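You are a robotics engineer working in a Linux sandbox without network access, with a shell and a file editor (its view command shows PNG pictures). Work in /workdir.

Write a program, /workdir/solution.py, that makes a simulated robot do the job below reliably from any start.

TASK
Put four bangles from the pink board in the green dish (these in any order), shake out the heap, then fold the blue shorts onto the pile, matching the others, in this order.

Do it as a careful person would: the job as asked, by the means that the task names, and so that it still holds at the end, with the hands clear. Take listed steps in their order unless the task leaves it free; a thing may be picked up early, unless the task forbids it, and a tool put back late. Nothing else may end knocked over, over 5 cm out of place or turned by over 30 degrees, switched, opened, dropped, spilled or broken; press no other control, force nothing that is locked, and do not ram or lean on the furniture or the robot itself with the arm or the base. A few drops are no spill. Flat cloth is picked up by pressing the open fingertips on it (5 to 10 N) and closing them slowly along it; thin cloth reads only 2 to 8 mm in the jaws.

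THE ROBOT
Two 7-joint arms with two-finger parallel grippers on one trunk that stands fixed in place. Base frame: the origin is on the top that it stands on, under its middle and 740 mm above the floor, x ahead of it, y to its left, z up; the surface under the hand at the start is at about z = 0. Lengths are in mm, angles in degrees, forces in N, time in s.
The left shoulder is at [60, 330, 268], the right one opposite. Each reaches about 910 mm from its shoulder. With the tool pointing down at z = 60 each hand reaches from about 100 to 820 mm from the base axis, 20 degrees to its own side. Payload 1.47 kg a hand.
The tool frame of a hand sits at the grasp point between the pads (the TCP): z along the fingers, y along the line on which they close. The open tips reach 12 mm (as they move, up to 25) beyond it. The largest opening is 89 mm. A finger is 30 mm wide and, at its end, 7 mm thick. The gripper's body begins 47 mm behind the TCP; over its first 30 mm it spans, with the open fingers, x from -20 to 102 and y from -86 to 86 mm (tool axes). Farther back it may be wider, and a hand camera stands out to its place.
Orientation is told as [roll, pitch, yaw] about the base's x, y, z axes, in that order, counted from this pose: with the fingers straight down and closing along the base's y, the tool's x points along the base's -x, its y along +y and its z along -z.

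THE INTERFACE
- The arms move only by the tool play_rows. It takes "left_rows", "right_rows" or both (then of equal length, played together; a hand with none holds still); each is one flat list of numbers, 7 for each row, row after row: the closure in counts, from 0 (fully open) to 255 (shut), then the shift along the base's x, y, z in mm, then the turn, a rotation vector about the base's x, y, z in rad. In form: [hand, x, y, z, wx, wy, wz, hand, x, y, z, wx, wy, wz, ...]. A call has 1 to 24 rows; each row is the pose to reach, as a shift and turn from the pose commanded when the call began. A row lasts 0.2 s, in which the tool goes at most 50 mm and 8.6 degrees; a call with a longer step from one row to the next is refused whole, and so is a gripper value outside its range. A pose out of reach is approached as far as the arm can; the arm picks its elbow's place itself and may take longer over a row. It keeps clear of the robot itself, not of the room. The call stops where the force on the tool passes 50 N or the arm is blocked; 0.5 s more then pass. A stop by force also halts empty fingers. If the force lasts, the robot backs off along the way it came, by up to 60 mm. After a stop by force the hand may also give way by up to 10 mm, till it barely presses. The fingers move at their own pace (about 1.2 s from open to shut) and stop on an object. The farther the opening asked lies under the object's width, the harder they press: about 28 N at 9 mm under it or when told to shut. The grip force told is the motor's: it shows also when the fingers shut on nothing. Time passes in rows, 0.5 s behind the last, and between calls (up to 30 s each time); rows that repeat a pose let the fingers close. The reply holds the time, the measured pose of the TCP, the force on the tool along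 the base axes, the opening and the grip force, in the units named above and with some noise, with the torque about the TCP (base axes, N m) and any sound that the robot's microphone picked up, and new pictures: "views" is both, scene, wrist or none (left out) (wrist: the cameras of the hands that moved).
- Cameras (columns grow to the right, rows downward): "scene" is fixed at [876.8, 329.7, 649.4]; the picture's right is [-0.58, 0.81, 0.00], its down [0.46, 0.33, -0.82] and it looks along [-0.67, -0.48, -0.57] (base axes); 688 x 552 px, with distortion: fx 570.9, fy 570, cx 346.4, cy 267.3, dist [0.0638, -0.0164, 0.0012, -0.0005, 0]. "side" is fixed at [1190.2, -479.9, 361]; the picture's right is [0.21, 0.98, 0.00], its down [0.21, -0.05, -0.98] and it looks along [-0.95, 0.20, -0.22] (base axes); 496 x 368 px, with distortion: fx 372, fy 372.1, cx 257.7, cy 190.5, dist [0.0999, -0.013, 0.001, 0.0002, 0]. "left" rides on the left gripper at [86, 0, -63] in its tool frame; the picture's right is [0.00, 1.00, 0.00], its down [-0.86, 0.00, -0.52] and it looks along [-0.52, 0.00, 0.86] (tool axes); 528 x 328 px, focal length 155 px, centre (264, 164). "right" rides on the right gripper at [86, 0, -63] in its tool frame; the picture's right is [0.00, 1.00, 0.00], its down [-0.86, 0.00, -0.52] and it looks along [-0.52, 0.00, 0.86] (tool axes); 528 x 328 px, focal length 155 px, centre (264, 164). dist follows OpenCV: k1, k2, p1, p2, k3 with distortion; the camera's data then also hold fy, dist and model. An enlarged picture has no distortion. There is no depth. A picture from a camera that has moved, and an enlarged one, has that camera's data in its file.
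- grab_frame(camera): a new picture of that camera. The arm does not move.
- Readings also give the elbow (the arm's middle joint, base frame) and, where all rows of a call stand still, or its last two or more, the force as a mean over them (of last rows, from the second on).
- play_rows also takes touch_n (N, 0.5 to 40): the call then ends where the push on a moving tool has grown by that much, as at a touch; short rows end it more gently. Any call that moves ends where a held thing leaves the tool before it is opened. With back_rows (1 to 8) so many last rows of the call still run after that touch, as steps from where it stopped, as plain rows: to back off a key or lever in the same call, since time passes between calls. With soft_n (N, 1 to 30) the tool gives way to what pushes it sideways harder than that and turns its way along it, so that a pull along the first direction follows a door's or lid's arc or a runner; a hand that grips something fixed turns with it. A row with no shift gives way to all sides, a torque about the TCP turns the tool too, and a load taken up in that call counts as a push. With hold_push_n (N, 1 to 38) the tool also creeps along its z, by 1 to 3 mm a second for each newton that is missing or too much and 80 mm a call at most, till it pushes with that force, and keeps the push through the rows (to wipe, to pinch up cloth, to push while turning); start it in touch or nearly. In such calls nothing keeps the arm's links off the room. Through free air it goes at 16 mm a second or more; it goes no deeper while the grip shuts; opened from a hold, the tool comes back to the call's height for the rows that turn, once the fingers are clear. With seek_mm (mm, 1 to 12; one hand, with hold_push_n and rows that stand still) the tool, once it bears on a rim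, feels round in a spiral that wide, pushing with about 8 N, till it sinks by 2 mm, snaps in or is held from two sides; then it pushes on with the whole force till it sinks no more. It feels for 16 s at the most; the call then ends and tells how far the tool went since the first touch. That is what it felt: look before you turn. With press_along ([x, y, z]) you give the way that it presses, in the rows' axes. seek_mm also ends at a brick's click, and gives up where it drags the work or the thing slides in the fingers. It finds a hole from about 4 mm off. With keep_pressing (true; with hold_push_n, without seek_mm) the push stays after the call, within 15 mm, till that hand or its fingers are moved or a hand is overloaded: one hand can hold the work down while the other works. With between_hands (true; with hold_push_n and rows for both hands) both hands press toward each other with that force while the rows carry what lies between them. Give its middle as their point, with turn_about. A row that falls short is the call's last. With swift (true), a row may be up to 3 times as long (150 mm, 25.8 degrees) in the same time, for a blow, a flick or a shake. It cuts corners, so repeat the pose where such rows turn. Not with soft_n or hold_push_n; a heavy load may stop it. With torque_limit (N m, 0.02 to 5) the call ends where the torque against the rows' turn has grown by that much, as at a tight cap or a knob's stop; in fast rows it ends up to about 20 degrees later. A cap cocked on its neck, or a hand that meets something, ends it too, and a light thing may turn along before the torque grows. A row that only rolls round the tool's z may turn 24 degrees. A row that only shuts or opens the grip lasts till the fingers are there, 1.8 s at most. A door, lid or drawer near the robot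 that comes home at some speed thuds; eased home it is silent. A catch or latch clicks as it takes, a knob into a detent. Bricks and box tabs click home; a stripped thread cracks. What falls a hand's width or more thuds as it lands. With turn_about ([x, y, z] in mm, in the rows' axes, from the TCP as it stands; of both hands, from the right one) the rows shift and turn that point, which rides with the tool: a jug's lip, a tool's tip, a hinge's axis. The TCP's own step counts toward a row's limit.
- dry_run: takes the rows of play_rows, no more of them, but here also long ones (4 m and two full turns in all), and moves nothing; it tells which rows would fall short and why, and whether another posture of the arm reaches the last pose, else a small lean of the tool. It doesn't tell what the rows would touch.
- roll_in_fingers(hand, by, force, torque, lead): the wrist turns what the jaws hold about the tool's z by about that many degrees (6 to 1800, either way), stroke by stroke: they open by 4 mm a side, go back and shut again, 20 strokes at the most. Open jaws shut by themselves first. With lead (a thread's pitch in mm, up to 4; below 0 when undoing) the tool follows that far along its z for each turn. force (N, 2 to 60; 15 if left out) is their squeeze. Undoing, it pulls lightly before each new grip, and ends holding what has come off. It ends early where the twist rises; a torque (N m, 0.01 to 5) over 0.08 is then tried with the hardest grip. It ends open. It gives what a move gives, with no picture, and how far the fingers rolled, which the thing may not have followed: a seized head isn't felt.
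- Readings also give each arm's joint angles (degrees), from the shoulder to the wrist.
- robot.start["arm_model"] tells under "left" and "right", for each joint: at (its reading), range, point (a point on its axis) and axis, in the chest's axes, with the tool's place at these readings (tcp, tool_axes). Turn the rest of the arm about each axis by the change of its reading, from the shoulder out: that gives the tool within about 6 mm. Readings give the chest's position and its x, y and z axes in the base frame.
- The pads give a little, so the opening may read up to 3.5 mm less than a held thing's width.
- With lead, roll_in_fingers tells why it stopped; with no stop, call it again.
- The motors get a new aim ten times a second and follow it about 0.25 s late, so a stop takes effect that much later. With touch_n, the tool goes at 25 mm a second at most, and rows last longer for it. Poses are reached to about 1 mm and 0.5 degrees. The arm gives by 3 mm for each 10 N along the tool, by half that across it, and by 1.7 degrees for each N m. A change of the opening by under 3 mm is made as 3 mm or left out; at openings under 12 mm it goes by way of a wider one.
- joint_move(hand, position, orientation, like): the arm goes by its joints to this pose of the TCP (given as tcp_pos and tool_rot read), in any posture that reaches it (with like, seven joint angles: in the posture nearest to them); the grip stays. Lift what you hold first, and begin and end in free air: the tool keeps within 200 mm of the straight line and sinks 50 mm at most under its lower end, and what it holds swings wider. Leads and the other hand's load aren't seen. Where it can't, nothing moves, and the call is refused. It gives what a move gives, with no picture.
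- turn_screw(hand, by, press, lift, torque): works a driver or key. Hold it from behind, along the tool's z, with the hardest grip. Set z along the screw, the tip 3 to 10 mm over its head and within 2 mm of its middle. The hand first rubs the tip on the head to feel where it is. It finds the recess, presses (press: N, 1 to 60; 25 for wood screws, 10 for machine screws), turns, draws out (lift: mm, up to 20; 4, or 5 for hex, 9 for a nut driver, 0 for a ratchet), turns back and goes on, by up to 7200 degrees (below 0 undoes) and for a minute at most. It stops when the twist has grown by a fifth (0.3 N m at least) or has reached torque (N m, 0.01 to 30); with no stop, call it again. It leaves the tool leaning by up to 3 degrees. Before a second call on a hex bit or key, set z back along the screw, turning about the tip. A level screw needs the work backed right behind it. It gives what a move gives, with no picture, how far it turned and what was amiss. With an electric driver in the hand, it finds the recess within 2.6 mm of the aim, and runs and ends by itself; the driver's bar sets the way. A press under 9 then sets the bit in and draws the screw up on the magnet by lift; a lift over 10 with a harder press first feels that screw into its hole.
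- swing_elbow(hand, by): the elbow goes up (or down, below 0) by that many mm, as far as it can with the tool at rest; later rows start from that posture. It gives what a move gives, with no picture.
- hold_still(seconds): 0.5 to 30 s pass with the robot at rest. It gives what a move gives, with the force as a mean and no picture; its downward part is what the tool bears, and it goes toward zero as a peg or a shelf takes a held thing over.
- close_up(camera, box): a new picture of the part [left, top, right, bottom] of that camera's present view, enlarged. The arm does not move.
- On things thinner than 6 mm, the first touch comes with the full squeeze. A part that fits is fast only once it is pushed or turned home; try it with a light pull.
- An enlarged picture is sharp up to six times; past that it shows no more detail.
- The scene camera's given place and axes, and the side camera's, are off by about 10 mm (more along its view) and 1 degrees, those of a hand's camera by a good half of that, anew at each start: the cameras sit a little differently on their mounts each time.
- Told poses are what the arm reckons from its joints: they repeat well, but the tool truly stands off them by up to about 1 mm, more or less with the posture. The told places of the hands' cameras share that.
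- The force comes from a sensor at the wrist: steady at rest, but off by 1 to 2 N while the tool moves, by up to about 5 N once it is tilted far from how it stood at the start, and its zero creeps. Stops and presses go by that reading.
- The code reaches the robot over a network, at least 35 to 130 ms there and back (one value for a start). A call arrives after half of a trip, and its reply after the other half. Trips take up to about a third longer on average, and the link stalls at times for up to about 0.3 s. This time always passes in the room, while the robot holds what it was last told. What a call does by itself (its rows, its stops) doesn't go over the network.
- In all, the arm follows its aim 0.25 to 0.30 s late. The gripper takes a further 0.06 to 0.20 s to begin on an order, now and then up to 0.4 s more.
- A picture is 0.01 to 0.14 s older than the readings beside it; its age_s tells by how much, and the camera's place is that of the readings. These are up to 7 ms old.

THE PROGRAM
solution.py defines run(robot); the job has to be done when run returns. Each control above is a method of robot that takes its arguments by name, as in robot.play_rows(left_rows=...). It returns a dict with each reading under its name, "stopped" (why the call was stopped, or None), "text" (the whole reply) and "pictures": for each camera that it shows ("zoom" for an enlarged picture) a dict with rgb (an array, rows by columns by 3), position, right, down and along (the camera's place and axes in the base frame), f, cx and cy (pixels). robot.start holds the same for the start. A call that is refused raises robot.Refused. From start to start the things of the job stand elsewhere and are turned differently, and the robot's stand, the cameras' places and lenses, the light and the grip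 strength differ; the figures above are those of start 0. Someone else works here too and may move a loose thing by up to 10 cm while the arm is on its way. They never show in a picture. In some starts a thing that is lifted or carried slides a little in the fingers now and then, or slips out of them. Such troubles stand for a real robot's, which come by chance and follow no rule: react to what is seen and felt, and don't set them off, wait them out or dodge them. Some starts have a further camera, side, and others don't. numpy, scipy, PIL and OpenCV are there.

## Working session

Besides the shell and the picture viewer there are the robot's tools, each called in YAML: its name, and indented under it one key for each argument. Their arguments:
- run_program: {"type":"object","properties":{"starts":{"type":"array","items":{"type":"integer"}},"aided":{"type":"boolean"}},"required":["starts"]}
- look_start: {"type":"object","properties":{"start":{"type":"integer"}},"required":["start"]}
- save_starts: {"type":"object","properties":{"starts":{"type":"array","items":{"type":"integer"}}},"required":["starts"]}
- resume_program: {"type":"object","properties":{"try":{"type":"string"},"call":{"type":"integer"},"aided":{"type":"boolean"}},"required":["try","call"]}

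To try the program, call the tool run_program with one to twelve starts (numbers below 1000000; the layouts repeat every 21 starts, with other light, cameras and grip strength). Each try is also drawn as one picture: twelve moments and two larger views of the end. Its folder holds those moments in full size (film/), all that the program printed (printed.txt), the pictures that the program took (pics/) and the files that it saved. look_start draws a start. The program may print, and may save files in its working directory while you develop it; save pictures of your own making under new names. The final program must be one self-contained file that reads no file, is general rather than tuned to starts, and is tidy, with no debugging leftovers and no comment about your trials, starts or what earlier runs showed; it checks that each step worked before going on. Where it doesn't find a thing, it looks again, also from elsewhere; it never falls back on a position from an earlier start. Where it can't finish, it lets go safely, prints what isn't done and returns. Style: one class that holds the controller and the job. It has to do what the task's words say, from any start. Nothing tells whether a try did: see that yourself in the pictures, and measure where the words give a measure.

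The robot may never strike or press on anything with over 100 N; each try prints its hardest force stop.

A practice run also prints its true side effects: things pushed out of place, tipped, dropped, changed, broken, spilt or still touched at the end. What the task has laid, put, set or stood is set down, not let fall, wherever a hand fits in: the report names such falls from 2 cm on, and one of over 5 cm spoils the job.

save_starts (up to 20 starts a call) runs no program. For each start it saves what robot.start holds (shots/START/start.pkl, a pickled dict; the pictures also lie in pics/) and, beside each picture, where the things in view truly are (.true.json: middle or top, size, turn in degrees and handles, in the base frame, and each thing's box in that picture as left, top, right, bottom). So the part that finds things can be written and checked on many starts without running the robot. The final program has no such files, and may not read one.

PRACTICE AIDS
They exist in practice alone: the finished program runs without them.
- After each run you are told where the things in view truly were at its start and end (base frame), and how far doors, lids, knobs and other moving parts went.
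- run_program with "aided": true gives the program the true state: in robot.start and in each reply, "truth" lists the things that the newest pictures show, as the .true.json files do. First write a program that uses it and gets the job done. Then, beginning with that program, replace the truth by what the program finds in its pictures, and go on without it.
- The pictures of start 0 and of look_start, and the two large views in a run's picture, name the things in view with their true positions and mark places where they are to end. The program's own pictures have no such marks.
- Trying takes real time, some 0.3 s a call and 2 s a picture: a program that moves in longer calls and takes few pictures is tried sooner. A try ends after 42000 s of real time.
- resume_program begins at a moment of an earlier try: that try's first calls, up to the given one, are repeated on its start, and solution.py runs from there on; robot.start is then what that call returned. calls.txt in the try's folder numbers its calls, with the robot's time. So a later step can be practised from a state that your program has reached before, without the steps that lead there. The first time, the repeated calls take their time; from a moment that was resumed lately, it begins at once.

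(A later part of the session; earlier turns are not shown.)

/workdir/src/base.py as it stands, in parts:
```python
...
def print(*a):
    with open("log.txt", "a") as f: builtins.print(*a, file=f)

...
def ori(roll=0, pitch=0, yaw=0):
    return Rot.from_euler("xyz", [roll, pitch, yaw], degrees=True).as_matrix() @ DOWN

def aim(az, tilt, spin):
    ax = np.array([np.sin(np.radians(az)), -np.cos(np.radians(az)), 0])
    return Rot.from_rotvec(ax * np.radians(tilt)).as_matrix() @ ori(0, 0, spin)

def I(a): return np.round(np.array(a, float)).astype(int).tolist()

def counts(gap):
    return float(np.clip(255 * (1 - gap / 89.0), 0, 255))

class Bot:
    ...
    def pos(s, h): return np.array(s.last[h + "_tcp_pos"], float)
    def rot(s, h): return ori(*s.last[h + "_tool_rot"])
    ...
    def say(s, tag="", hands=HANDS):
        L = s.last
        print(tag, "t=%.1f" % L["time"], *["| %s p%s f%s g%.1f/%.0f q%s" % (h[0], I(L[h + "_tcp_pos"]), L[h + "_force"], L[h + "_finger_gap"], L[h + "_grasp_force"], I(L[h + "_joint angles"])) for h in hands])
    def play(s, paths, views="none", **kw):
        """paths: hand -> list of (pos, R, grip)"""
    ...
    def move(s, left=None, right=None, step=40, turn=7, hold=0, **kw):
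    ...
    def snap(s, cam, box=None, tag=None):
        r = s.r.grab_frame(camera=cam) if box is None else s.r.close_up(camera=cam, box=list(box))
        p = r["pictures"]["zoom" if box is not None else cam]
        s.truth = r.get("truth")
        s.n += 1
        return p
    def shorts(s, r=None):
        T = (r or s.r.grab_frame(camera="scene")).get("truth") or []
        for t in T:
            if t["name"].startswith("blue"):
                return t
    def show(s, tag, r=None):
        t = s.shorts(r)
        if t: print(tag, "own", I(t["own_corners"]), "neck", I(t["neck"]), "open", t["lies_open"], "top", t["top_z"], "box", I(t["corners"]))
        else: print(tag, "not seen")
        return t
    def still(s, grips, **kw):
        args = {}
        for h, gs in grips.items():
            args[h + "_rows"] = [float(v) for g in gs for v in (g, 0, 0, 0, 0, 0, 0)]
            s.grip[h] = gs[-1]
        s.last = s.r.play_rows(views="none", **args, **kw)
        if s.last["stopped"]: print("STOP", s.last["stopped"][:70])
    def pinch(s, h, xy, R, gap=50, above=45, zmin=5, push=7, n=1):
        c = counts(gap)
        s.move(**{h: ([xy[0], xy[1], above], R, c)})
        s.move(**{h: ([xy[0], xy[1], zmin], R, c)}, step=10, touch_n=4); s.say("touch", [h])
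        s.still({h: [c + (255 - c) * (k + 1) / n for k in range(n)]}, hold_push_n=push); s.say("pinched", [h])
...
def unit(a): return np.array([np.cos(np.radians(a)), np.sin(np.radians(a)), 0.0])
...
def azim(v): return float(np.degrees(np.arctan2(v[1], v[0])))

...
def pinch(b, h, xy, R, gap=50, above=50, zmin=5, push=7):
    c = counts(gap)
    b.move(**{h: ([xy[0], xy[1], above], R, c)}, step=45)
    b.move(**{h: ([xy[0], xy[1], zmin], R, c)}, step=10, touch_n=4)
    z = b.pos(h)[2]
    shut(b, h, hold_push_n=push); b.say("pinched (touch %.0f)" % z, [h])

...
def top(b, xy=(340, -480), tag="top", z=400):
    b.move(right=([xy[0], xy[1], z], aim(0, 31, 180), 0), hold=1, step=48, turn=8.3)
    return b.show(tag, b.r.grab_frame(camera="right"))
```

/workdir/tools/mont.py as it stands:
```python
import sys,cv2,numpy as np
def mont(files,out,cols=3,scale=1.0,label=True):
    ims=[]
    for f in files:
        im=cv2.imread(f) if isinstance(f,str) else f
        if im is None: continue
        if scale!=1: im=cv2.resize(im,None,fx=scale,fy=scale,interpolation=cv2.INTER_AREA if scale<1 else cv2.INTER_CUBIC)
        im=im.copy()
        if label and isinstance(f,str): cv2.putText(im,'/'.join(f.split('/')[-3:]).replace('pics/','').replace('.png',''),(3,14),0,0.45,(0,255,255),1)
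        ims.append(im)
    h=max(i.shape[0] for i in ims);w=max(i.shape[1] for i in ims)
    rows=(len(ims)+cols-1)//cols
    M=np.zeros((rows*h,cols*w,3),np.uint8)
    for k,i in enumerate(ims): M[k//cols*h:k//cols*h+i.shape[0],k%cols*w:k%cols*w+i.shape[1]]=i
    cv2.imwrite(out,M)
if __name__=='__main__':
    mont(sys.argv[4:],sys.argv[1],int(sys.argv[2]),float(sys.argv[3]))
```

View /workdir/tmp/a.png

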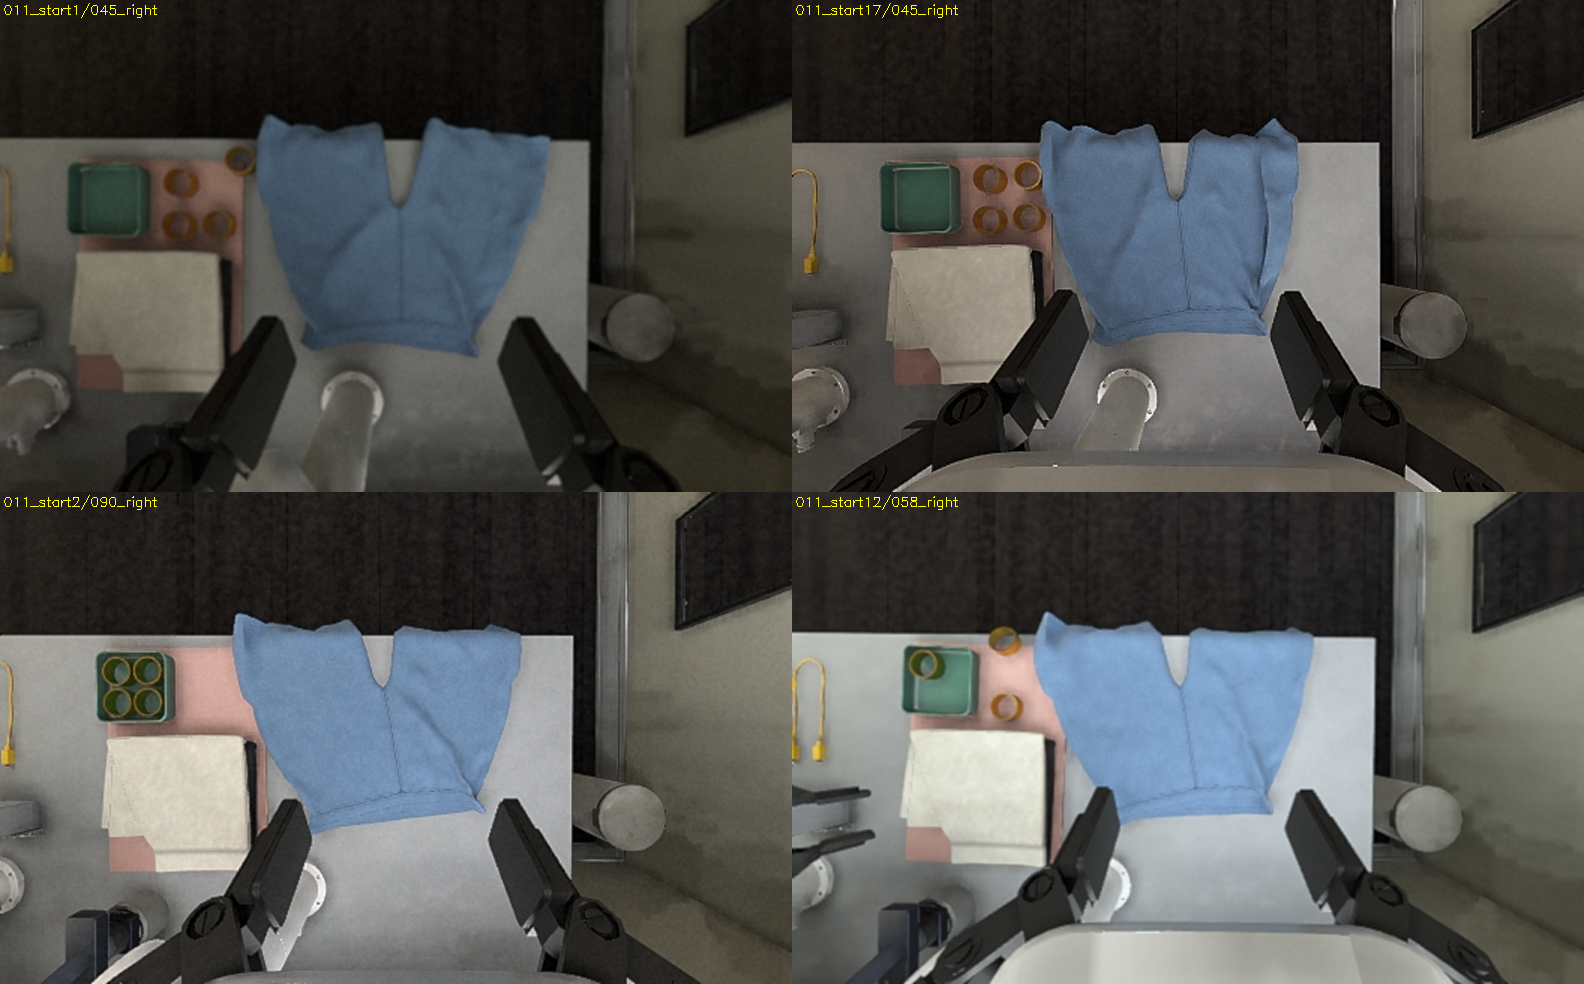

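```bash
cd /workdir
tail -8 runs/011_start1/calls.txt | cut -c1-160
```

```text
29 54.9 s play_rows
30 56.2 s play_rows
31 59.7 s play_rows
32 59.8 s grab_frame
33 61.6 s play_rows
34 62.9 s play_rows
35 65.2 s play_rows
36 65.3 s grab_frame
```

```bash
cd /workdir; cat >> src/base.py <<'E'

def carry(b, h, goal, R1, apex, n=None, **kw):
    p0, R0 = b.pos(h), b.rot(h)
    goal = np.array(goal, float)
    w = Rot.from_matrix(R1 @ R0.T).as_rotvec()
    n = n or int(np.linalg.norm(goal - p0) / 28) + 4
    n = max(n, int(np.degrees(np.linalg.norm(w)) / 7) + 1)
    path = []
    for k in range(1, n + 1):
        t = k / n; s = .5 * t + .25 * (1 - np.cos(np.pi * t))
        path.append((p0 + (goal - p0) * s + [0, 0, apex * np.sin(np.pi * s) ** .8 if k < n else 0], Rot.from_rotvec(w * t).as_matrix() @ R0, b.grip[h]))
    b.play({h: path}, **kw)
E
cat > src/e9.py <<'E'
def run(robot):
    b = Bot(robot)
    v = {62: 0}.get(int(robot.start["time"]), 1 if robot.start["time"] < 65.25 else 2)
    print("variant", v, robot.start["time"])
    t = top(b, (340, -420))
    H1, H2, W2, W1 = [np.array([c[0], c[1], 0.]) for c in t["own_corners"]]
    def fold(f, kind, apex, src=None):
        a = W1 + (H1 - W1) * f; c = W2 + (H2 - W2) * f
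        sa, sc = azim(H1 - W1), azim(H2 - W2)
        if src is not None: a, sa = src
        back = 30 if np.hypot(c[0] - 60, c[1] + 330) < 250 else 0
        if kind == "edge":
            p = a + unit(sa + 90) * 17
            R = aim(sa + 90, 6, sa + 180)
            b.move(right=([p[0], p[1], 120], R, counts(50)), step=48, turn=8.3)
            pinch(b, "right", p, R, gap=50)
            q = c + unit(sc + 90) * 0 + [0, 0, 40]
            R1 = aim(sc - 90 - back * 1.5, 45, sc + 180)
        else:
            p = a + unit(sa + 90) * 22
            R = aim(0, 0, sa + 90)
            b.move(right=([p[0], p[1], 120], R, counts(50)), step=48, turn=8.3)
            pinch(b, "right", p, R, gap=50)
            q = c + unit(sc + 90) * 0 + [0, 0, 40]
            R1 = aim(sc - 90 - back * 1.5, 50, sc + 90)
        carry(b, "right", q, R1, apex); b.say("carried", ["right"])
        b.snap("scene")
        b.still({"right": [counts(45)]})
        b.move(right=(b.pos("right") - 70 * R1[:, 2] + [0, 0, 40], None), step=45)
        return top(b, (340, -350), "folded")
    t = fold(*[(.85, "edge", 170), (.55, "edge", 170), (.55, "along", 170)][v])
E
cat src/base.py src/e9.py > solution.py
```

```text
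(no output)
```

resume_program:
  try: "011_start1"
  call: 34
  aided: true

```text
start 1: the program ran to its end; ended at 91 s after 12 calls; force stops 0; side effects: none; picture: runs/012_start1/film.png
truly, at the start (base frame, mm): bangle middle [553.0, -103.0, 13.0], turned 87.0 degrees; keep dish top [471.0, 159.0, 10.0], turned 89.0 degrees; bangle middle [424.0, -61.0, 15.0], turned -91.0 degrees; bangle middle [507.0, 18.0, 15.0], turned -91.0 degrees; bangle middle [421.0, 22.0, 15.0], turned -91.0 degrees; blue denim shorts middle [241.0, -706.0, 33.0], its own corners (two of the hem, then the upper outer ends) [[173.0, -774.0, 1.0], [288.0, -748.0, 1.0], [290.0, -682.0, 3.0], [114.0, -652.0, 6.0]], the middle of its top edge [272.0, -606.0, 1.0], 24% lying open; folded cream shorts middle [232.0, 80.0, 34.0], turned 90.0 degrees; folded black shorts middle [242.0, 81.0, 15.0], turned 88.0 degrees; pink board middle [318.0, 71.0, 3.0], turned 89.0 degrees; green dish middle [471.0, 159.0, 19.0], turned 89.0 degrees
truly, at the end (base frame, mm): bangle middle [554.0, -97.0, 13.0], turned 90.0 degrees; keep dish top [471.0, 159.0, 10.0], turned 89.0 degrees; bangle middle [424.0, -61.0, 15.0], turned -91.0 degrees; bangle middle [507.0, 18.0, 15.0], turned -91.0 degrees; bangle middle [421.0, 22.0, 15.0], turned -91.0 degrees; blue denim shorts middle [403.0, -419.0, 5.0], its own corners (two of the hem, then the upper outer ends) [[598.0, -713.0, 29.0], [640.0, -133.0, -2.0], [182.0, -237.0, 26.0], [157.0, -579.0, 16.0]], the middle of its top edge [179.0, -390.0, 2.0], 91% lying open; folded cream shorts middle [232.0, 80.0, 34.0], turned 90.0 degrees; pink board middle [318.0, 71.0, 3.0], turned 89.0 degrees; green dish middle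 [471.0, 159.0, 19.0], turned 89.0 degrees; folded black shorts middle [242.0, 81.0, 15.0], turned 88.0 degrees; yellow small plug middle [341.0, 395.0, 6.0], turned 90.0 degrees; yellow lead middle [459.0, 425.0, 2.0]; yellow wide plug middle [340.0, 455.0, 6.0], turned 90.0 degrees
truly, parts that move: pink mailer left front ear turns from 90 (shut) to 0 (open) degrees: -0 at the start, -0 to -0 on the way, -0 at the end; pink mailer left inner wall turns from 90 (shut) to 0 (open) degrees: 0 at the start, 0 to 0 on the way, 0 at the end; pink mailer left wall top turns from 90 (shut) to 0 (open) degrees: 0 at the start, 0 to 0 on the way, 0 at the end; pink mailer left outer wall turns from 90 (shut) to 0 (open) degrees: 0 at the start, 0 to 0 on the way, 0 at the end; pink mailer front wall turns from 90 (shut) to 0 (open) degrees: 0 at the start, 0 to 0 on the way, 0 at the end
```

resume_program:
  try: "011_start1"
  call: 36
  aided: true

```text
start 1: the program ran to its end; ended at 87 s after 12 calls; force stops 0; side effects: none; picture: runs/013_start1/film.png
truly, at the start (base frame, mm): bangle middle [553.0, -103.0, 13.0], turned 87.0 degrees; keep dish top [471.0, 159.0, 10.0], turned 89.0 degrees; bangle middle [424.0, -61.0, 15.0], turned -91.0 degrees; bangle middle [507.0, 18.0, 15.0], turned -91.0 degrees; bangle middle [421.0, 22.0, 15.0], turned -91.0 degrees; blue denim shorts middle [241.0, -706.0, 33.0], its own corners (two of the hem, then the upper outer ends) [[173.0, -774.0, 1.0], [288.0, -748.0, 1.0], [290.0, -682.0, 3.0], [114.0, -652.0, 6.0]], the middle of its top edge [272.0, -606.0, 1.0], 24% lying open; folded cream shorts middle [232.0, 80.0, 34.0], turned 90.0 degrees; folded black shorts middle [242.0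, 81.0, 15.0], turned 88.0 degrees; pink board middle [318.0, 71.0, 3.0], turned 89.0 degrees; green dish middle [471.0, 159.0, 19.0], turned 89.0 degrees
truly, at the end (base frame, mm): bangle middle [553.0, -103.0, 13.0], turned 87.0 degrees; keep dish top [471.0, 159.0, 10.0], turned 89.0 degrees; bangle middle [424.0, -61.0, 15.0], turned -91.0 degrees; bangle middle [507.0, 18.0, 15.0], turned -91.0 degrees; bangle middle [421.0, 22.0, 15.0], turned -91.0 degrees; blue denim shorts middle [406.0, -301.0, 12.0], its own corners (two of the hem, then the upper outer ends) [[416.0, -398.0, 30.0], [643.0, -144.0, 2.0], [186.0, -232.0, 28.0], [352.0, -426.0, 31.0]], the middle of its top edge [186.0, -391.0, 10.0], 46% lying open; folded cream shorts middle [232.0, 80.0, 34.0], turned 90.0 degrees; pink board middle [318.0, 71.0, 3.0], turned 89.0 degrees; green dish middle [471.0, 159.0, 19.0], turned 89.0 degrees; folded black shorts middle [242.0, 81.0, 15.0], turned 88.0 degrees; yellow small plug middle [341.0, 395.0, 6.0], turned 90.0 degrees; yellow lead middle [459.0, 425.0, 2.0]; yellow wide plug middle [340.0, 455.0, 6.0], turned 90.0 degrees
truly, parts that move: pink mailer left front ear turns from 90 (shut) to 0 (open) degrees: -0 at the start, -0 to -0 on the way, -0 at the end; pink mailer left inner wall turns from 90 (shut) to 0 (open) degrees: 0 at the start, 0 to 0 on the way, 0 at the end; pink mailer left wall top turns from 90 (shut) to 0 (open) degrees: 0 at the start, 0 to 0 on the way, 0 at the end; pink mailer left outer wall turns from 90 (shut) to 0 (open) degrees: 0 at the start, 0 to 0 on the way, 0 at the end; pink mailer front wall turns from 90 (shut) to 0 (open) degrees: 0 at the start, 0 to 0 on the way, 0 at the end
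```

```bash
cd /workdir; ls -lt --time-style=full-iso runs | head -4
```

```text
total 120
drwxr-xr-x 4 agent agent 4096 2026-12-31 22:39:29.071733451 +0000 013_start1
drwxr-xr-x 4 agent agent 4096 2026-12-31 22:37:32.491729190 +0000 012_start1
drwxr-xr-x 4 agent agent 4096 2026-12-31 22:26:56.963705962 +0000 011_start2
```

```bash
cd /workdir; for s in 012 013; do cut -c1-200 runs/${s}_start1/log.txt; ls runs/${s}_start1/pics/*.png; done; python3 tools/mont.py tmp/a.png 4 0.75 runs/012_start1/film/0[5-9]* runs/012_start1/film/1* runs/012_start1/pics/$(ls runs/012_start1/pics | grep right.png | tail -1) runs/013_start1/film/0[5-9]* runs/013_start1/film/1* runs/013_start1/pics/$(ls runs/013_start1/pics | grep right.png | tail -1)
```

```text
variant 0 62.9
top own [[598, -716, 27], [642, -148, 6], [181, -237, 26], [156, -579, 16]] neck [179, -390, 2] open 0.9 top 39.0 box [[639, -143, -8], [188, -223, 12], [160, -583, 24], [605, -720, 16]]
STOP stopped in row 4 (right hand): the force on the tool changed by as muc
pinched (touch 29) t=78.3 | r p[538, -681, 27] f[-1.9, -0.5, 7.9] g0.0/22 q[-57, 42, 23, 95, -13, 48, -13]
carried t=83.5 | r p[572, -160, 35] f[-0.3, 0.0, -0.2] g0.0/21 q[10, 48, 32, 93, -63, 84, 57]
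folded own [[598, -713, 29], [640, -133, -2], [182, -237, 26], [157, -579, 16]] neck [179, -390, 2] open 0.91 top 40.0 box [[640, -133, -2], [189, -222, 12], [160, -584, 24], [606, -717, 18]]
runs/012_start1/pics/046_right.png
runs/012_start1/pics/055_scene.png
runs/012_start1/pics/060_right.png
variant 2 65.3
top own [[598, -716, 27], [642, -148, 6], [181, -237, 26], [156, -579, 16]] neck [179, -390, 2] open 0.9 top 39.0 box [[639, -143, -8], [188, -223, 12], [160, -583, 24], [605, -720, 16]]
STOP stopped in row 4 (right hand): the force on the tool changed by as muc
pinched (touch 27) t=76.6 | r p[406, -634, 28] f[-1.7, 0.3, 7.4] g10.4/28 q[-163, -35, 122, 128, 46, 42, 34]
carried t=81.1 | r p[435, -188, 38] f[-0.7, -1.2, 1.6] g9.6/28 q[-71, -66, 111, 126, 21, 56, 103]
folded own [[416, -398, 30], [643, -144, 2], [186, -232, 28], [352, -426, 31]] neck [186, -391, 10] open 0.46 top 61.0 box [[636, -375, -18], [640, -137, -12], [191, -221, 11], [190, -398, 18]]
runs/013_start1/pics/047_right.png
runs/013_start1/pics/049_right.png
runs/013_start1/pics/057_scene.png
runs/013_start1/pics/062_right.png
```

View /workdir/tmp/a.png

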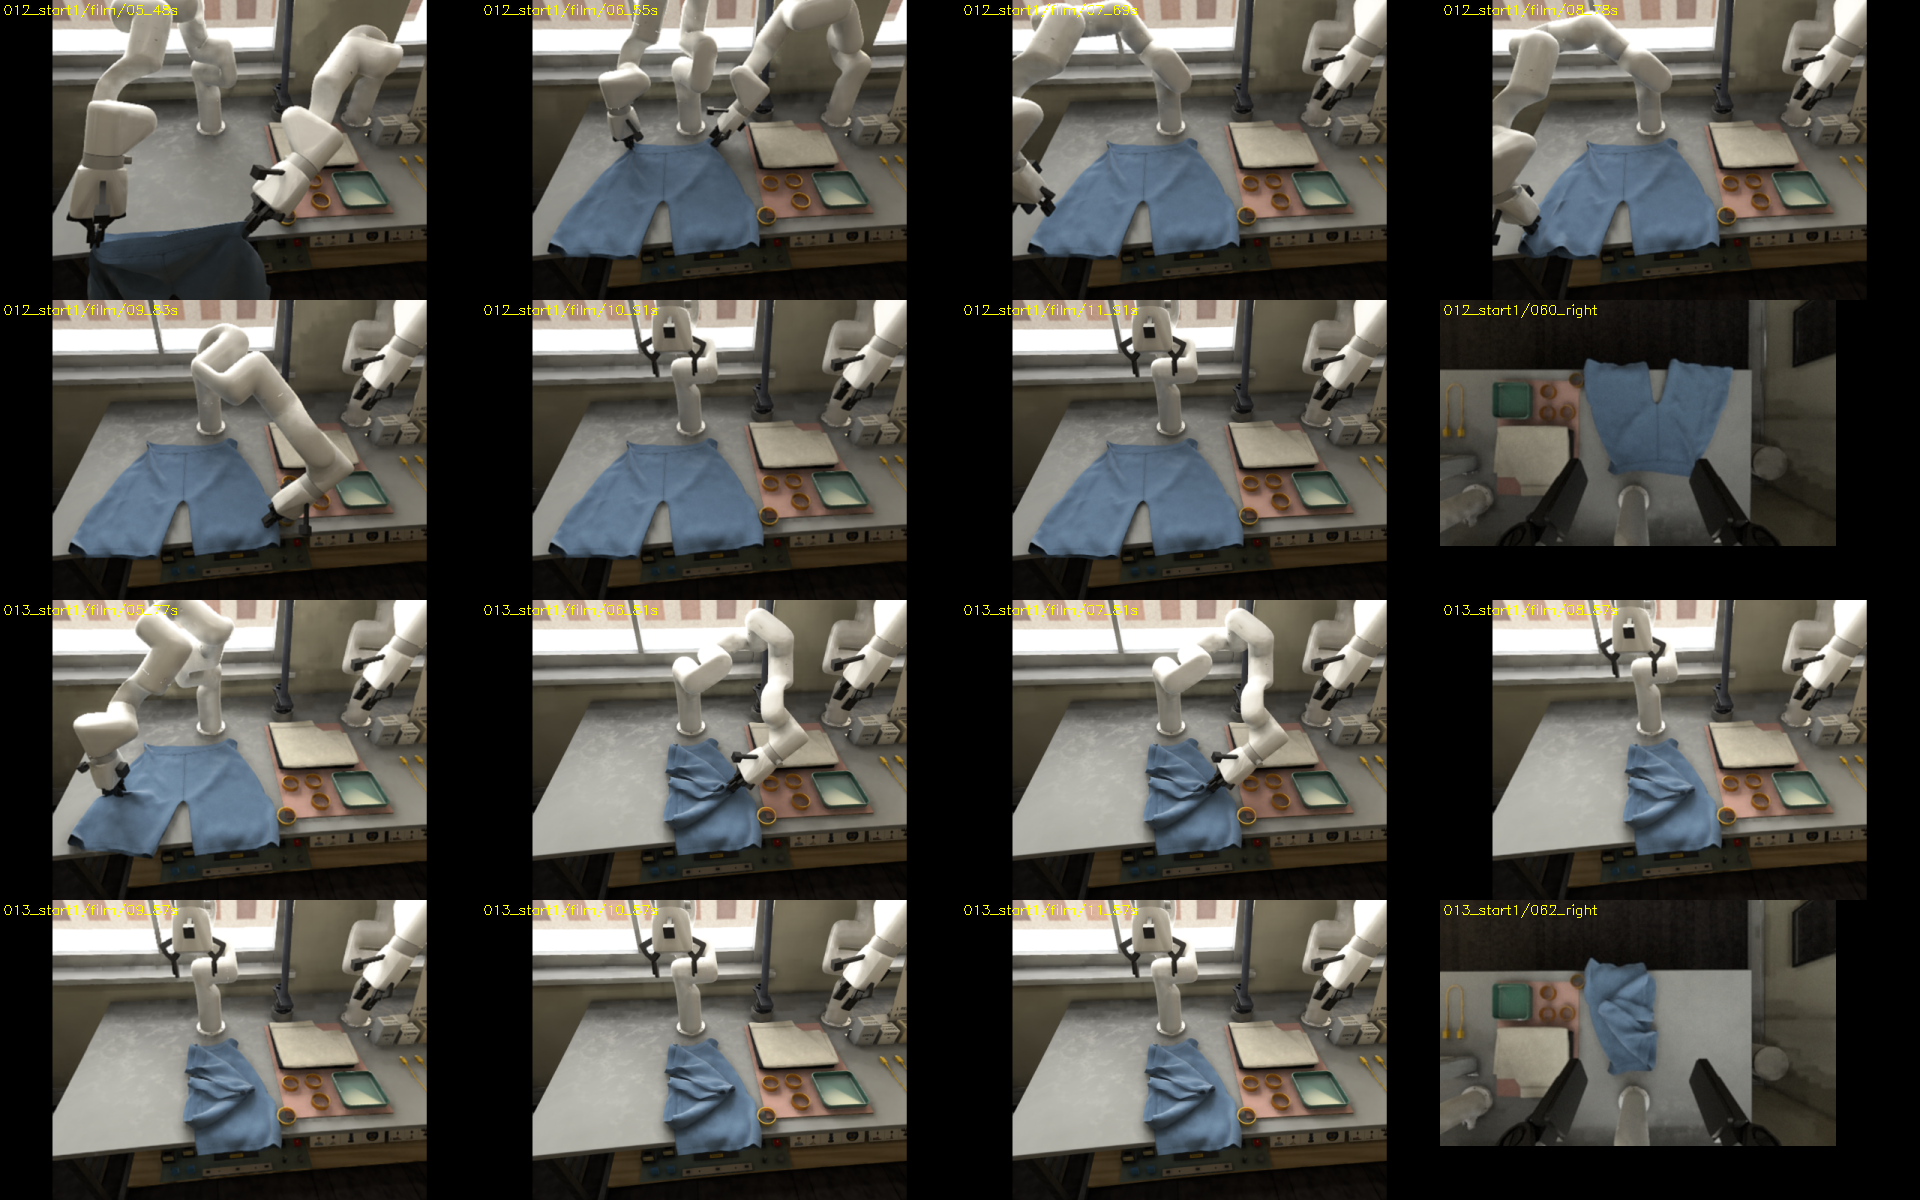

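```bash
cd /workdir; cat >> src/base.py <<'E'

def goto(b, h, p, R, g=None, **kw):
    b.move(**{h: (p, R, g)}, step=48, turn=8.3, **kw)
E
cat > src/e9.py <<'E'
def run(robot):
    b = Bot(robot)
    t = b.shorts(robot.start)
    H1, H2, W2, W1 = [np.array([c[0], c[1], 0.]) for c in t["own_corners"]]
    R1 = aim(-135, 55, 190)
    carry(b, "right", W2 + [10, 5, 45], R1, 130); b.say("carried", ["right"])
    b.show("w", b.r.grab_frame(camera="scene"))
    b.still({"right": [counts(45)]})
    b.move(right=(b.pos("right") + [10, 70, 30], None), step=45)
    t = top(b, (340, -400), "folded")
    H1 = np.array(t["own_corners"][0]); b.snap("scene")
E
cat src/base.py src/e9.py > solution.py
```

```text
(no output)
```

resume_program:
  try: "011_start1"
  call: 32
  aided: true

```text
start 1: the program ran to its end; ended at 70 s after 7 calls; force stops 0; side effects: none; picture: runs/014_start1/film.png
truly, at the start (base frame, mm): bangle middle [553.0, -103.0, 13.0], turned 87.0 degrees; keep dish top [471.0, 159.0, 10.0], turned 89.0 degrees; bangle middle [424.0, -61.0, 15.0], turned -91.0 degrees; bangle middle [507.0, 18.0, 15.0], turned -91.0 degrees; bangle middle [421.0, 22.0, 15.0], turned -91.0 degrees; blue denim shorts middle [241.0, -706.0, 33.0], its own corners (two of the hem, then the upper outer ends) [[173.0, -774.0, 1.0], [288.0, -748.0, 1.0], [290.0, -682.0, 3.0], [114.0, -652.0, 6.0]], the middle of its top edge [272.0, -606.0, 1.0], 24% lying open; folded cream shorts middle [232.0, 80.0, 34.0], turned 90.0 degrees; folded black shorts middle [242.0, 81.0, 15.0], turned 88.0 degrees; pink board middle [318.0, 71.0, 3.0], turned 89.0 degrees; green dish middle [471.0, 159.0, 19.0], turned 89.0 degrees
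truly, at the end (base frame, mm): bangle middle [553.0, -103.0, 13.0], turned 87.0 degrees; keep dish top [471.0, 159.0, 10.0], turned 89.0 degrees; bangle middle [424.0, -61.0, 15.0], turned -91.0 degrees; bangle middle [507.0, 18.0, 15.0], turned -91.0 degrees; bangle middle [421.0, 22.0, 15.0], turned -91.0 degrees; blue denim shorts middle [355.0, -350.0, 9.0], its own corners (two of the hem, then the upper outer ends) [[317.0, -652.0, 27.0], [642.0, -151.0, 5.0], [181.0, -217.0, 15.0], [141.0, -235.0, 28.0]], the middle of its top edge [170.0, -376.0, 2.0], 70% lying open; folded cream shorts middle [232.0, 80.0, 34.0], turned 90.0 degrees; pink board middle [318.0, 71.0, 3.0], turned 89.0 degrees; green dish middle [471.0, 159.0, 19.0], turned 89.0 degrees; folded black shorts middle [242.0, 81.0, 15.0], turned 88.0 degrees; yellow small plug middle [341.0, 395.0, 6.0], turned 90.0 degrees; yellow lead middle [459.0, 425.0, 2.0]; yellow wide plug middle [340.0, 455.0, 6.0], turned 90.0 degrees
truly, parts that move: pink mailer left front ear turns from 90 (shut) to 0 (open) degrees: -0 at the start, -0 to -0 on the way, -0 at the end; pink mailer left inner wall turns from 90 (shut) to 0 (open) degrees: 0 at the start, 0 to 0 on the way, 0 at the end; pink mailer left wall top turns from 90 (shut) to 0 (open) degrees: 0 at the start, 0 to 0 on the way, 0 at the end; pink mailer left outer wall turns from 90 (shut) to 0 (open) degrees: 0 at the start, 0 to 0 on the way, 0 at the end
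```

```bash
cd /workdir; cat > tools/last.py <<'E'
import sys,glob,cv2,json,numpy as np
sys.path.insert(0,'tools')
from mont import mont
# usage: last.py rundir... : log + all program pictures (after the start), cropped to the cloth
ims=[]
for d in sys.argv[2:]:
    d='runs/'+d
    try: print(d,'\n'+''.join(l[:200].rstrip()+'\n' for l in open(d+'/log.txt') if not l.startswith('STOP stopped in row') or 'changed by' not in l))
    except FileNotFoundError: pass
    fs=[f for f in sorted(glob.glob(d+'/pics/*.png')) if '/000_' not in f]
    ims+=fs[-int(sys.argv[1]):]
out=[]
for f in ims:
    im=cv2.imread(f);h,w=im.shape[:2]
    x=im.astype(int);m=((x[...,0]-x[...,2])>22)&(x[...,0]>x[...,1]+6)
    n,L,S,_=cv2.connectedComponentsWithStats(m.astype('u1'))
    if n>1:
        k=1+S[1:,4].argmax();a,b_,c,e=S[k,:4];r=int(max(c/4,e/3)*.5*1.5)+6;cx,cy=a+c/2,b_+e/2
        s=120/r/2*1.0
        im=cv2.warpAffine(im,np.array([[s,0,240-s*cx],[0,s,180-s*cy]]),(480,360),flags=cv2.INTER_CUBIC)
    else: im=cv2.resize(im,(480,360))
    im=np.clip(im*(200/np.percentile(im,99)),0,255).astype('u1')
    cv2.putText(im,f[5:].replace('/pics','')[:-4],(3,14),0,.45,(0,255,255));out.append(im)
mont(out,'tmp/a.png',min(4,len(out)))
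E
python3 tools/last.py 4 014_start1
```

```text
runs/014_start1 
carried t=63.8 | r p[190, -232, 44] f[0.5, -0.2, 0.2] g3.7/28 q[-61, -55, 107, 141, 34, 91, -8]
w own [[317, -652, 28], [642, -150, 5], [182, -223, 17], [153, -236, 48]] neck [170, -376, 2] open 0.69 top 54.0 box [[636, -390, 8], [640, -145, -9], [147, -242, 41], [319, -660, 16]]
folded own [[317, -652, 27], [642, -151, 5], [181, -217, 15], [141, -235, 28]] neck [170, -376, 2] open 0.7 top 46.0 box [[636, -390, 8], [640, -146, -9], [141, -235, 28], [319, -660, 16]]
```

View /workdir/tmp/a.png

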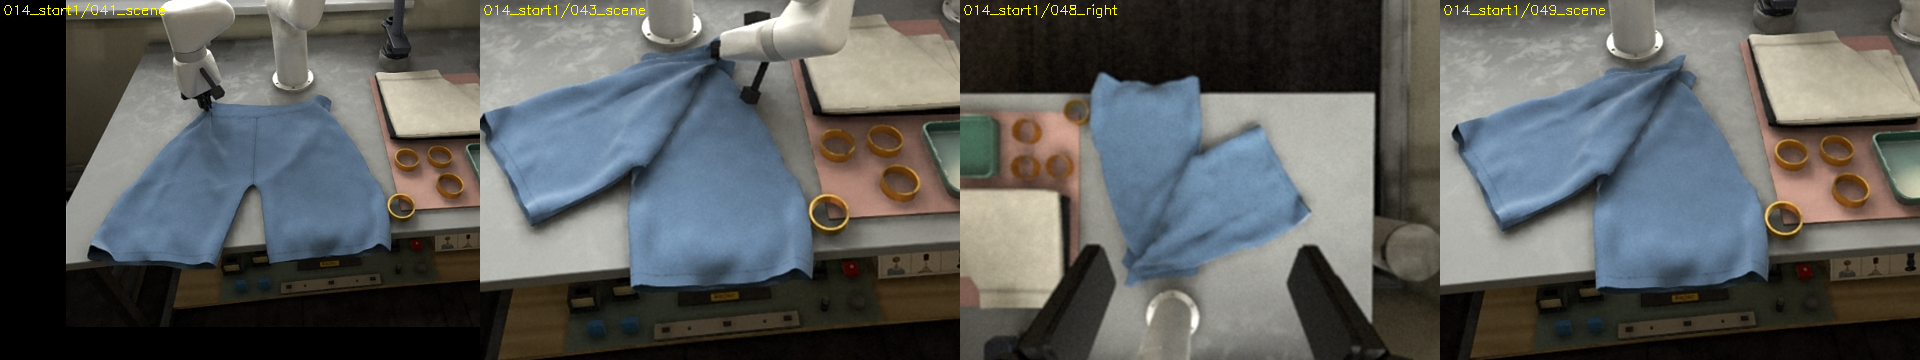

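```bash
cd /workdir; tail -2 runs/014_start1/calls.txt; cat > src/e9.py <<'E'
def run(robot):
    b = Bot(robot)
    t = b.shorts(robot.start)
    H1, H2, W2, W1 = [np.array([c[0], c[1], 0.]) for c in t["own_corners"]]
    a = azim(W1 - H1) - 38
    p = H1 + unit(a) * 36
    R = ori(0, 0, a + 180)
    goto(b, "right", [p[0], p[1], 110], R, counts(56))
    pinch(b, "right", p, R, gap=56)
    b.snap("scene")
    carry(b, "right", H2 + [-5, 0, 42], aim(-130, 50, a + 180 - 10), 210, n=24); b.say("carried", ["right"])
    b.show("w", b.r.grab_frame(camera="scene"))
    b.still({"right": [counts(45)]})
    b.move(right=(b.pos("right") + [40, 50, 30], None), step=45)
    b.move(right=(b.pos("right") + [-30, 0, 90], None), step=45)
    t = top(b, (340, -330), "folded")
    b.snap("scene")
E
cat src/base.py src/e9.py > solution.py
```

```text
38 69.7 s grab_frame
39 69.9 s grab_frame
```

resume_program:
  try: "014_start1"
  call: 39
  aided: true

```text
start 1: the program ran to its end; ended at 92 s after 13 calls; force stops 0; side effects: none; picture: runs/015_start1/film.png
truly, at the start (base frame, mm): bangle middle [553.0, -103.0, 13.0], turned 87.0 degrees; keep dish top [471.0, 159.0, 10.0], turned 89.0 degrees; bangle middle [424.0, -61.0, 15.0], turned -91.0 degrees; bangle middle [507.0, 18.0, 15.0], turned -91.0 degrees; bangle middle [421.0, 22.0, 15.0], turned -91.0 degrees; blue denim shorts middle [241.0, -706.0, 33.0], its own corners (two of the hem, then the upper outer ends) [[173.0, -774.0, 1.0], [288.0, -748.0, 1.0], [290.0, -682.0, 3.0], [114.0, -652.0, 6.0]], the middle of its top edge [272.0, -606.0, 1.0], 24% lying open; folded cream shorts middle [232.0, 80.0, 34.0], turned 90.0 degrees; folded black shorts middle [242.0, 81.0, 15.0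], turned 88.0 degrees; pink board middle [318.0, 71.0, 3.0], turned 89.0 degrees; green dish middle [471.0, 159.0, 19.0], turned 89.0 degrees
truly, at the end (base frame, mm): bangle middle [553.0, -103.0, 13.0], turned 87.0 degrees; keep dish top [471.0, 159.0, 10.0], turned 89.0 degrees; bangle middle [424.0, -61.0, 15.0], turned -91.0 degrees; bangle middle [507.0, 18.0, 15.0], turned -91.0 degrees; bangle middle [421.0, 22.0, 15.0], turned -91.0 degrees; blue denim shorts middle [409.0, -285.0, 9.0], its own corners (two of the hem, then the upper outer ends) [[643.0, -243.0, -2.0], [646.0, -147.0, -5.0], [187.0, -216.0, 17.0], [185.0, -213.0, 40.0]], the middle of its top edge [173.0, -374.0, 5.0], 46% lying open; folded cream shorts middle [232.0, 80.0, 34.0], turned 90.0 degrees; pink board middle [318.0, 71.0, 3.0], turned 89.0 degrees; green dish middle [471.0, 159.0, 19.0], turned 89.0 degrees; folded black shorts middle [242.0, 81.0, 15.0], turned 88.0 degrees; yellow small plug middle [341.0, 395.0, 6.0], turned 90.0 degrees; yellow lead middle [459.0, 425.0, 2.0]; yellow wide plug middle [340.0, 455.0, 6.0], turned 90.0 degrees
truly, parts that move: pink mailer left inner wall turns from 90 (shut) to 0 (open) degrees: 0 at the start, 0 to 0 on the way, 0 at the end; pink mailer left wall top turns from 90 (shut) to 0 (open) degrees: 0 at the start, 0 to 0 on the way, 0 at the end; pink mailer left outer wall turns from 90 (shut) to 0 (open) degrees: 0 at the start, 0 to 0 on the way, 0 at the end; pink mailer left front ear turns from 90 (shut) to 0 (open) degrees: -0 at the start, -0 to -0 on the way, -0 at the end
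```

```bash
cd /workdir; python3 tools/last.py 4 015_start1
```

```text
runs/015_start1 
pinched (touch 25) t=79.2 | r p[327, -618, 28] f[-1.3, 1.5, 7.5] g3.3/28 q[-25, 10, -21, 145, 8, 26, -128]
carried t=84.4 | r p[606, -194, 115] f[-0.6, 0.1, -0.9] g3.3/28 q[23, 75, 2, 21, -24, 122, -48]
w own [[613, -212, 123], [646, -151, -2], [187, -216, 17], [185, -214, 42]] neck [173, -374, 5] open 0.45 top 133.0 box [[642, -146, -15], [191, -197, 38], [172, -380, 13], [619, -408, 3]]
folded own [[643, -243, -2], [646, -147, -5], [187, -216, 17], [185, -213, 40]] neck [173, -374, 5] open 0.46 top 46.0 box [[646, -147, -5], [191, -195, 35], [172, -380, 13], [619, -412, 14]]
```

View /workdir/tmp/a.png

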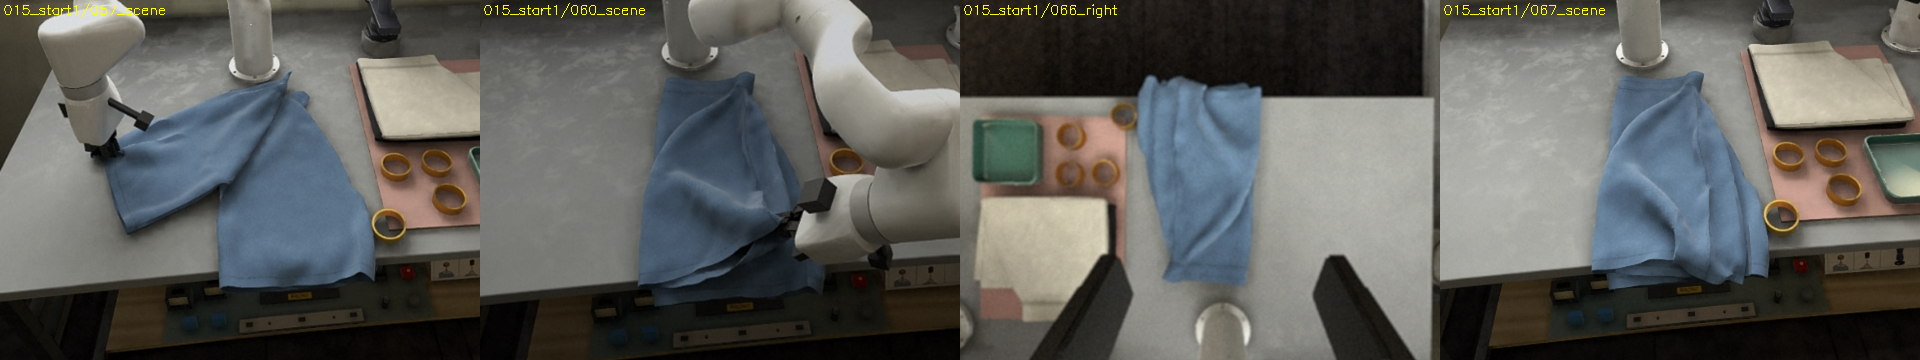

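```bash
cd /workdir; cat >> src/base.py <<'E'

def blue(rgb):
    x = cv2.GaussianBlur(rgb, (0, 0), 1).astype(float) + 4
    return ((x[..., 2] - x[..., 0]) / (x[..., 2] + x[..., 0]) > .11) & (x[..., 2] > x[..., 1] * 1.03) & (x[..., 2] > 30)

def outline(pic, z=5):
    m = blue(pic["rgb"]).astype("u1")
    c = max(cv2.findContours(m, cv2.RETR_EXTERNAL, cv2.CHAIN_APPROX_NONE)[0], key=cv2.contourArea)[:, 0].astype(float)
    d = np.outer((c[:, 0] - pic["cx"]) / pic["f"], pic["right"]) + np.outer((c[:, 1] - pic["cy"]) / pic["f"], pic["down"]) + pic["along"]
    o = np.array(pic["position"])
    P = o + d * ((z - o[2]) / d[:, 2])[:, None]
    P[:, 2] = 0
    return P

def seam_point(C, W, H, dist):
    u = (H - W) / np.linalg.norm(H - W); n = np.cross([0, 0, 1], u)
    ok = (np.abs((C - W) @ n) < 50) & ((C - W) @ u > 0)
    Q = C[ok]
    return Q[np.argmin(np.abs(np.linalg.norm(Q - W, axis=1) - dist))]
E
cat > src/e9.py <<'E'
def run(robot):
    b = Bot(robot)
    r = robot.grab_frame(camera="right")
    t = b.shorts(r)
    C = outline(r["pictures"]["right"])
    H1, H2, W2, W1 = [np.array([c[0], c[1], 0.]) for c in t["own_corners"]]
    P1, P2 = seam_point(C, W1, H1, 275), seam_point(C, W2, H2, 275)
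    print(I(P1), I(P2))
    a = azim(H1 - W1) + 90
    p = P1 + unit(a) * 20
    R = ori(0, 0, a + 180)
    goto(b, "right", [p[0], p[1], 110], R, counts(50))
    pinch(b, "right", p, R, gap=50)
    carry(b, "right", P2 + [0, 0, 42], aim(-90, 50, 100), 170, n=22); b.say("carried", ["right"])
    b.show("w", b.r.grab_frame(camera="scene"))
    b.still({"right": [counts(45)]})
    b.move(right=(b.pos("right") + [0, 60, 25], None), step=45)
    b.move(right=(b.pos("right") + [-30, 0, 90], None), step=45)
    t = top(b, (340, -330), "folded")
    b.snap("scene")
E
cat src/base.py src/e9.py > solution.py
```

```text
(no output)
```

resume_program:
  try: "014_start1"
  call: 39
  aided: true

```text
start 1: the program ran to its end; ended at 96 s after 13 calls; force stops 0; side effects: none; picture: runs/016_start1/film.png
truly, at the start (base frame, mm): bangle middle [553.0, -103.0, 13.0], turned 87.0 degrees; keep dish top [471.0, 159.0, 10.0], turned 89.0 degrees; bangle middle [424.0, -61.0, 15.0], turned -91.0 degrees; bangle middle [507.0, 18.0, 15.0], turned -91.0 degrees; bangle middle [421.0, 22.0, 15.0], turned -91.0 degrees; blue denim shorts middle [241.0, -706.0, 33.0], its own corners (two of the hem, then the upper outer ends) [[173.0, -774.0, 1.0], [288.0, -748.0, 1.0], [290.0, -682.0, 3.0], [114.0, -652.0, 6.0]], the middle of its top edge [272.0, -606.0, 1.0], 24% lying open; folded cream shorts middle [232.0, 80.0, 34.0], turned 90.0 degrees; folded black shorts middle [242.0, 81.0, 15.0], turned 88.0 degrees; pink board middle [318.0, 71.0, 3.0], turned 89.0 degrees; green dish middle [471.0, 159.0, 19.0], turned 89.0 degrees
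truly, at the end (base frame, mm): bangle middle [553.0, -103.0, 13.0], turned 87.0 degrees; keep dish top [471.0, 159.0, 10.0], turned 89.0 degrees; bangle middle [424.0, -61.0, 15.0], turned -91.0 degrees; bangle middle [507.0, 18.0, 15.0], turned -91.0 degrees; bangle middle [421.0, 22.0, 15.0], turned -91.0 degrees; blue denim shorts middle [389.0, -277.0, 11.0], its own corners (two of the hem, then the upper outer ends) [[356.0, -293.0, 22.0], [649.0, -151.0, -10.0], [190.0, -209.0, 19.0], [207.0, -174.0, 27.0]], the middle of its top edge [175.0, -356.0, 23.0], 46% lying open; folded cream shorts middle [232.0, 80.0, 34.0], turned 90.0 degrees; pink board middle [318.0, 71.0, 3.0], turned 89.0 degrees; green dish middle [471.0, 159.0, 19.0], turned 89.0 degrees; folded black shorts middle [242.0, 81.0, 15.0], turned 88.0 degrees; yellow small plug middle [341.0, 395.0, 6.0], turned 90.0 degrees; yellow lead middle [459.0, 425.0, 2.0]; yellow wide plug middle [340.0, 455.0, 6.0], turned 90.0 degrees
truly, parts that move: pink mailer left front ear turns from 90 (shut) to 0 (open) degrees: -0 at the start, -0 to -0 on the way, -0 at the end; pink mailer front wall turns from 90 (shut) to 0 (open) degrees: 0 at the start, 0 to 0 on the way, 0 at the end; pink mailer left wall top turns from 90 (shut) to 0 (open) degrees: 0 at the start, 0 to 0 on the way, 0 at the end; pink mailer left outer wall turns from 90 (shut) to 0 (open) degrees: 0 at the start, 0 to 0 on the way, 0 at the end
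```

```bash
cd /workdir; python3 tools/last.py 3 016_start1
```

```text
runs/016_start1 
[224, -499, 0] [447, -151, 0]
pinched (touch 26) t=82.8 | r p[244, -492, 28] f[-1.4, 0.5, 9.3] g5.9/15 q[-41, -16, 0, 174, 0, 21, -64]
carried t=87.9 | r p[446, -151, 40] f[-0.5, -0.8, 2.5] g4.8/28 q[-78, -74, 109, 109, 27, 74, 96]
w own [[357, -292, 23], [649, -151, -11], [190, -209, 20], [208, -174, 28]] neck [175, -355, 23] open 0.45 top 59.0 box [[636, -393, -4], [649, -151, -11], [212, -168, 23], [174, -356, 13]]
folded own [[356, -293, 22], [649, -151, -10], [190, -209, 19], [207, -174, 27]] neck [175, -356, 23] open 0.46 top 55.0 box [[636, -393, -4], [649, -151, -10], [211, -168, 22], [174, -356, 12]]
```

View /workdir/tmp/a.png

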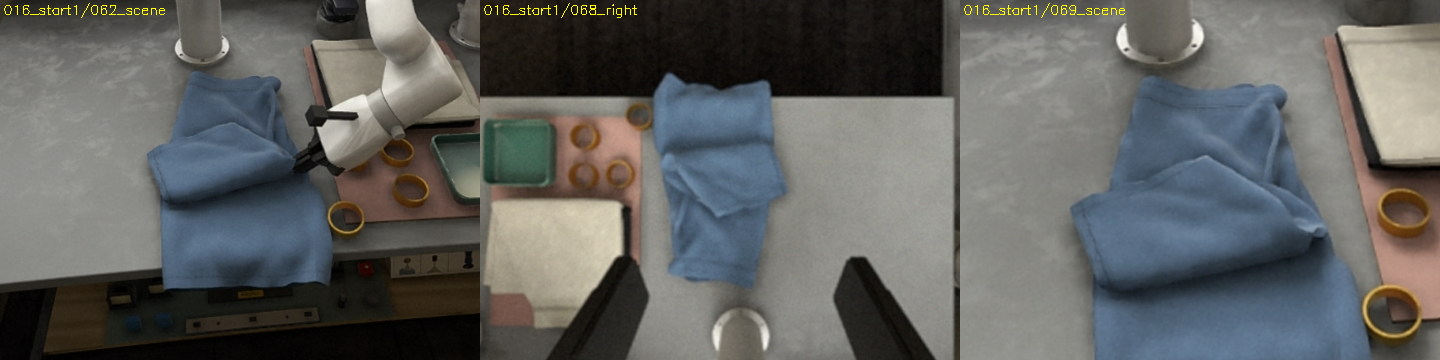

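```bash
cd /workdir; cat > src/e9.py <<'E'
def run(robot):
    b = Bot(robot)
    t = b.shorts(robot.start)
    H1, H2, W2, W1 = [np.array([c[0], c[1], 0.]) for c in t["own_corners"]]
    u = (W1 - H1) / np.linalg.norm(W1 - H1)
    a = azim(u) - 90
    p = H1 + u * 50 + unit(a) * 20
    R = ori(0, 0, a + 180)
    goto(b, "right", [p[0], p[1], 110], R, counts(50))
    pinch(b, "right", p, R, gap=50)
    b.snap("scene")
    carry(b, "right", [590, -130, 48], aim(-90, 42, 120), 230, n=24); b.say("carried", ["right"])
    b.show("w", b.r.grab_frame(camera="scene"))
    b.still({"right": [counts(45)]})
    b.move(right=(b.pos("right") + [0, 50, 30], None), step=45)
    b.move(right=(b.pos("right") + [-30, 0, 90], None), step=45)
    t = top(b, (340, -330), "folded")
    b.snap("scene")
E
cat src/base.py src/e9.py > solution.py
```

```text
(no output)
```

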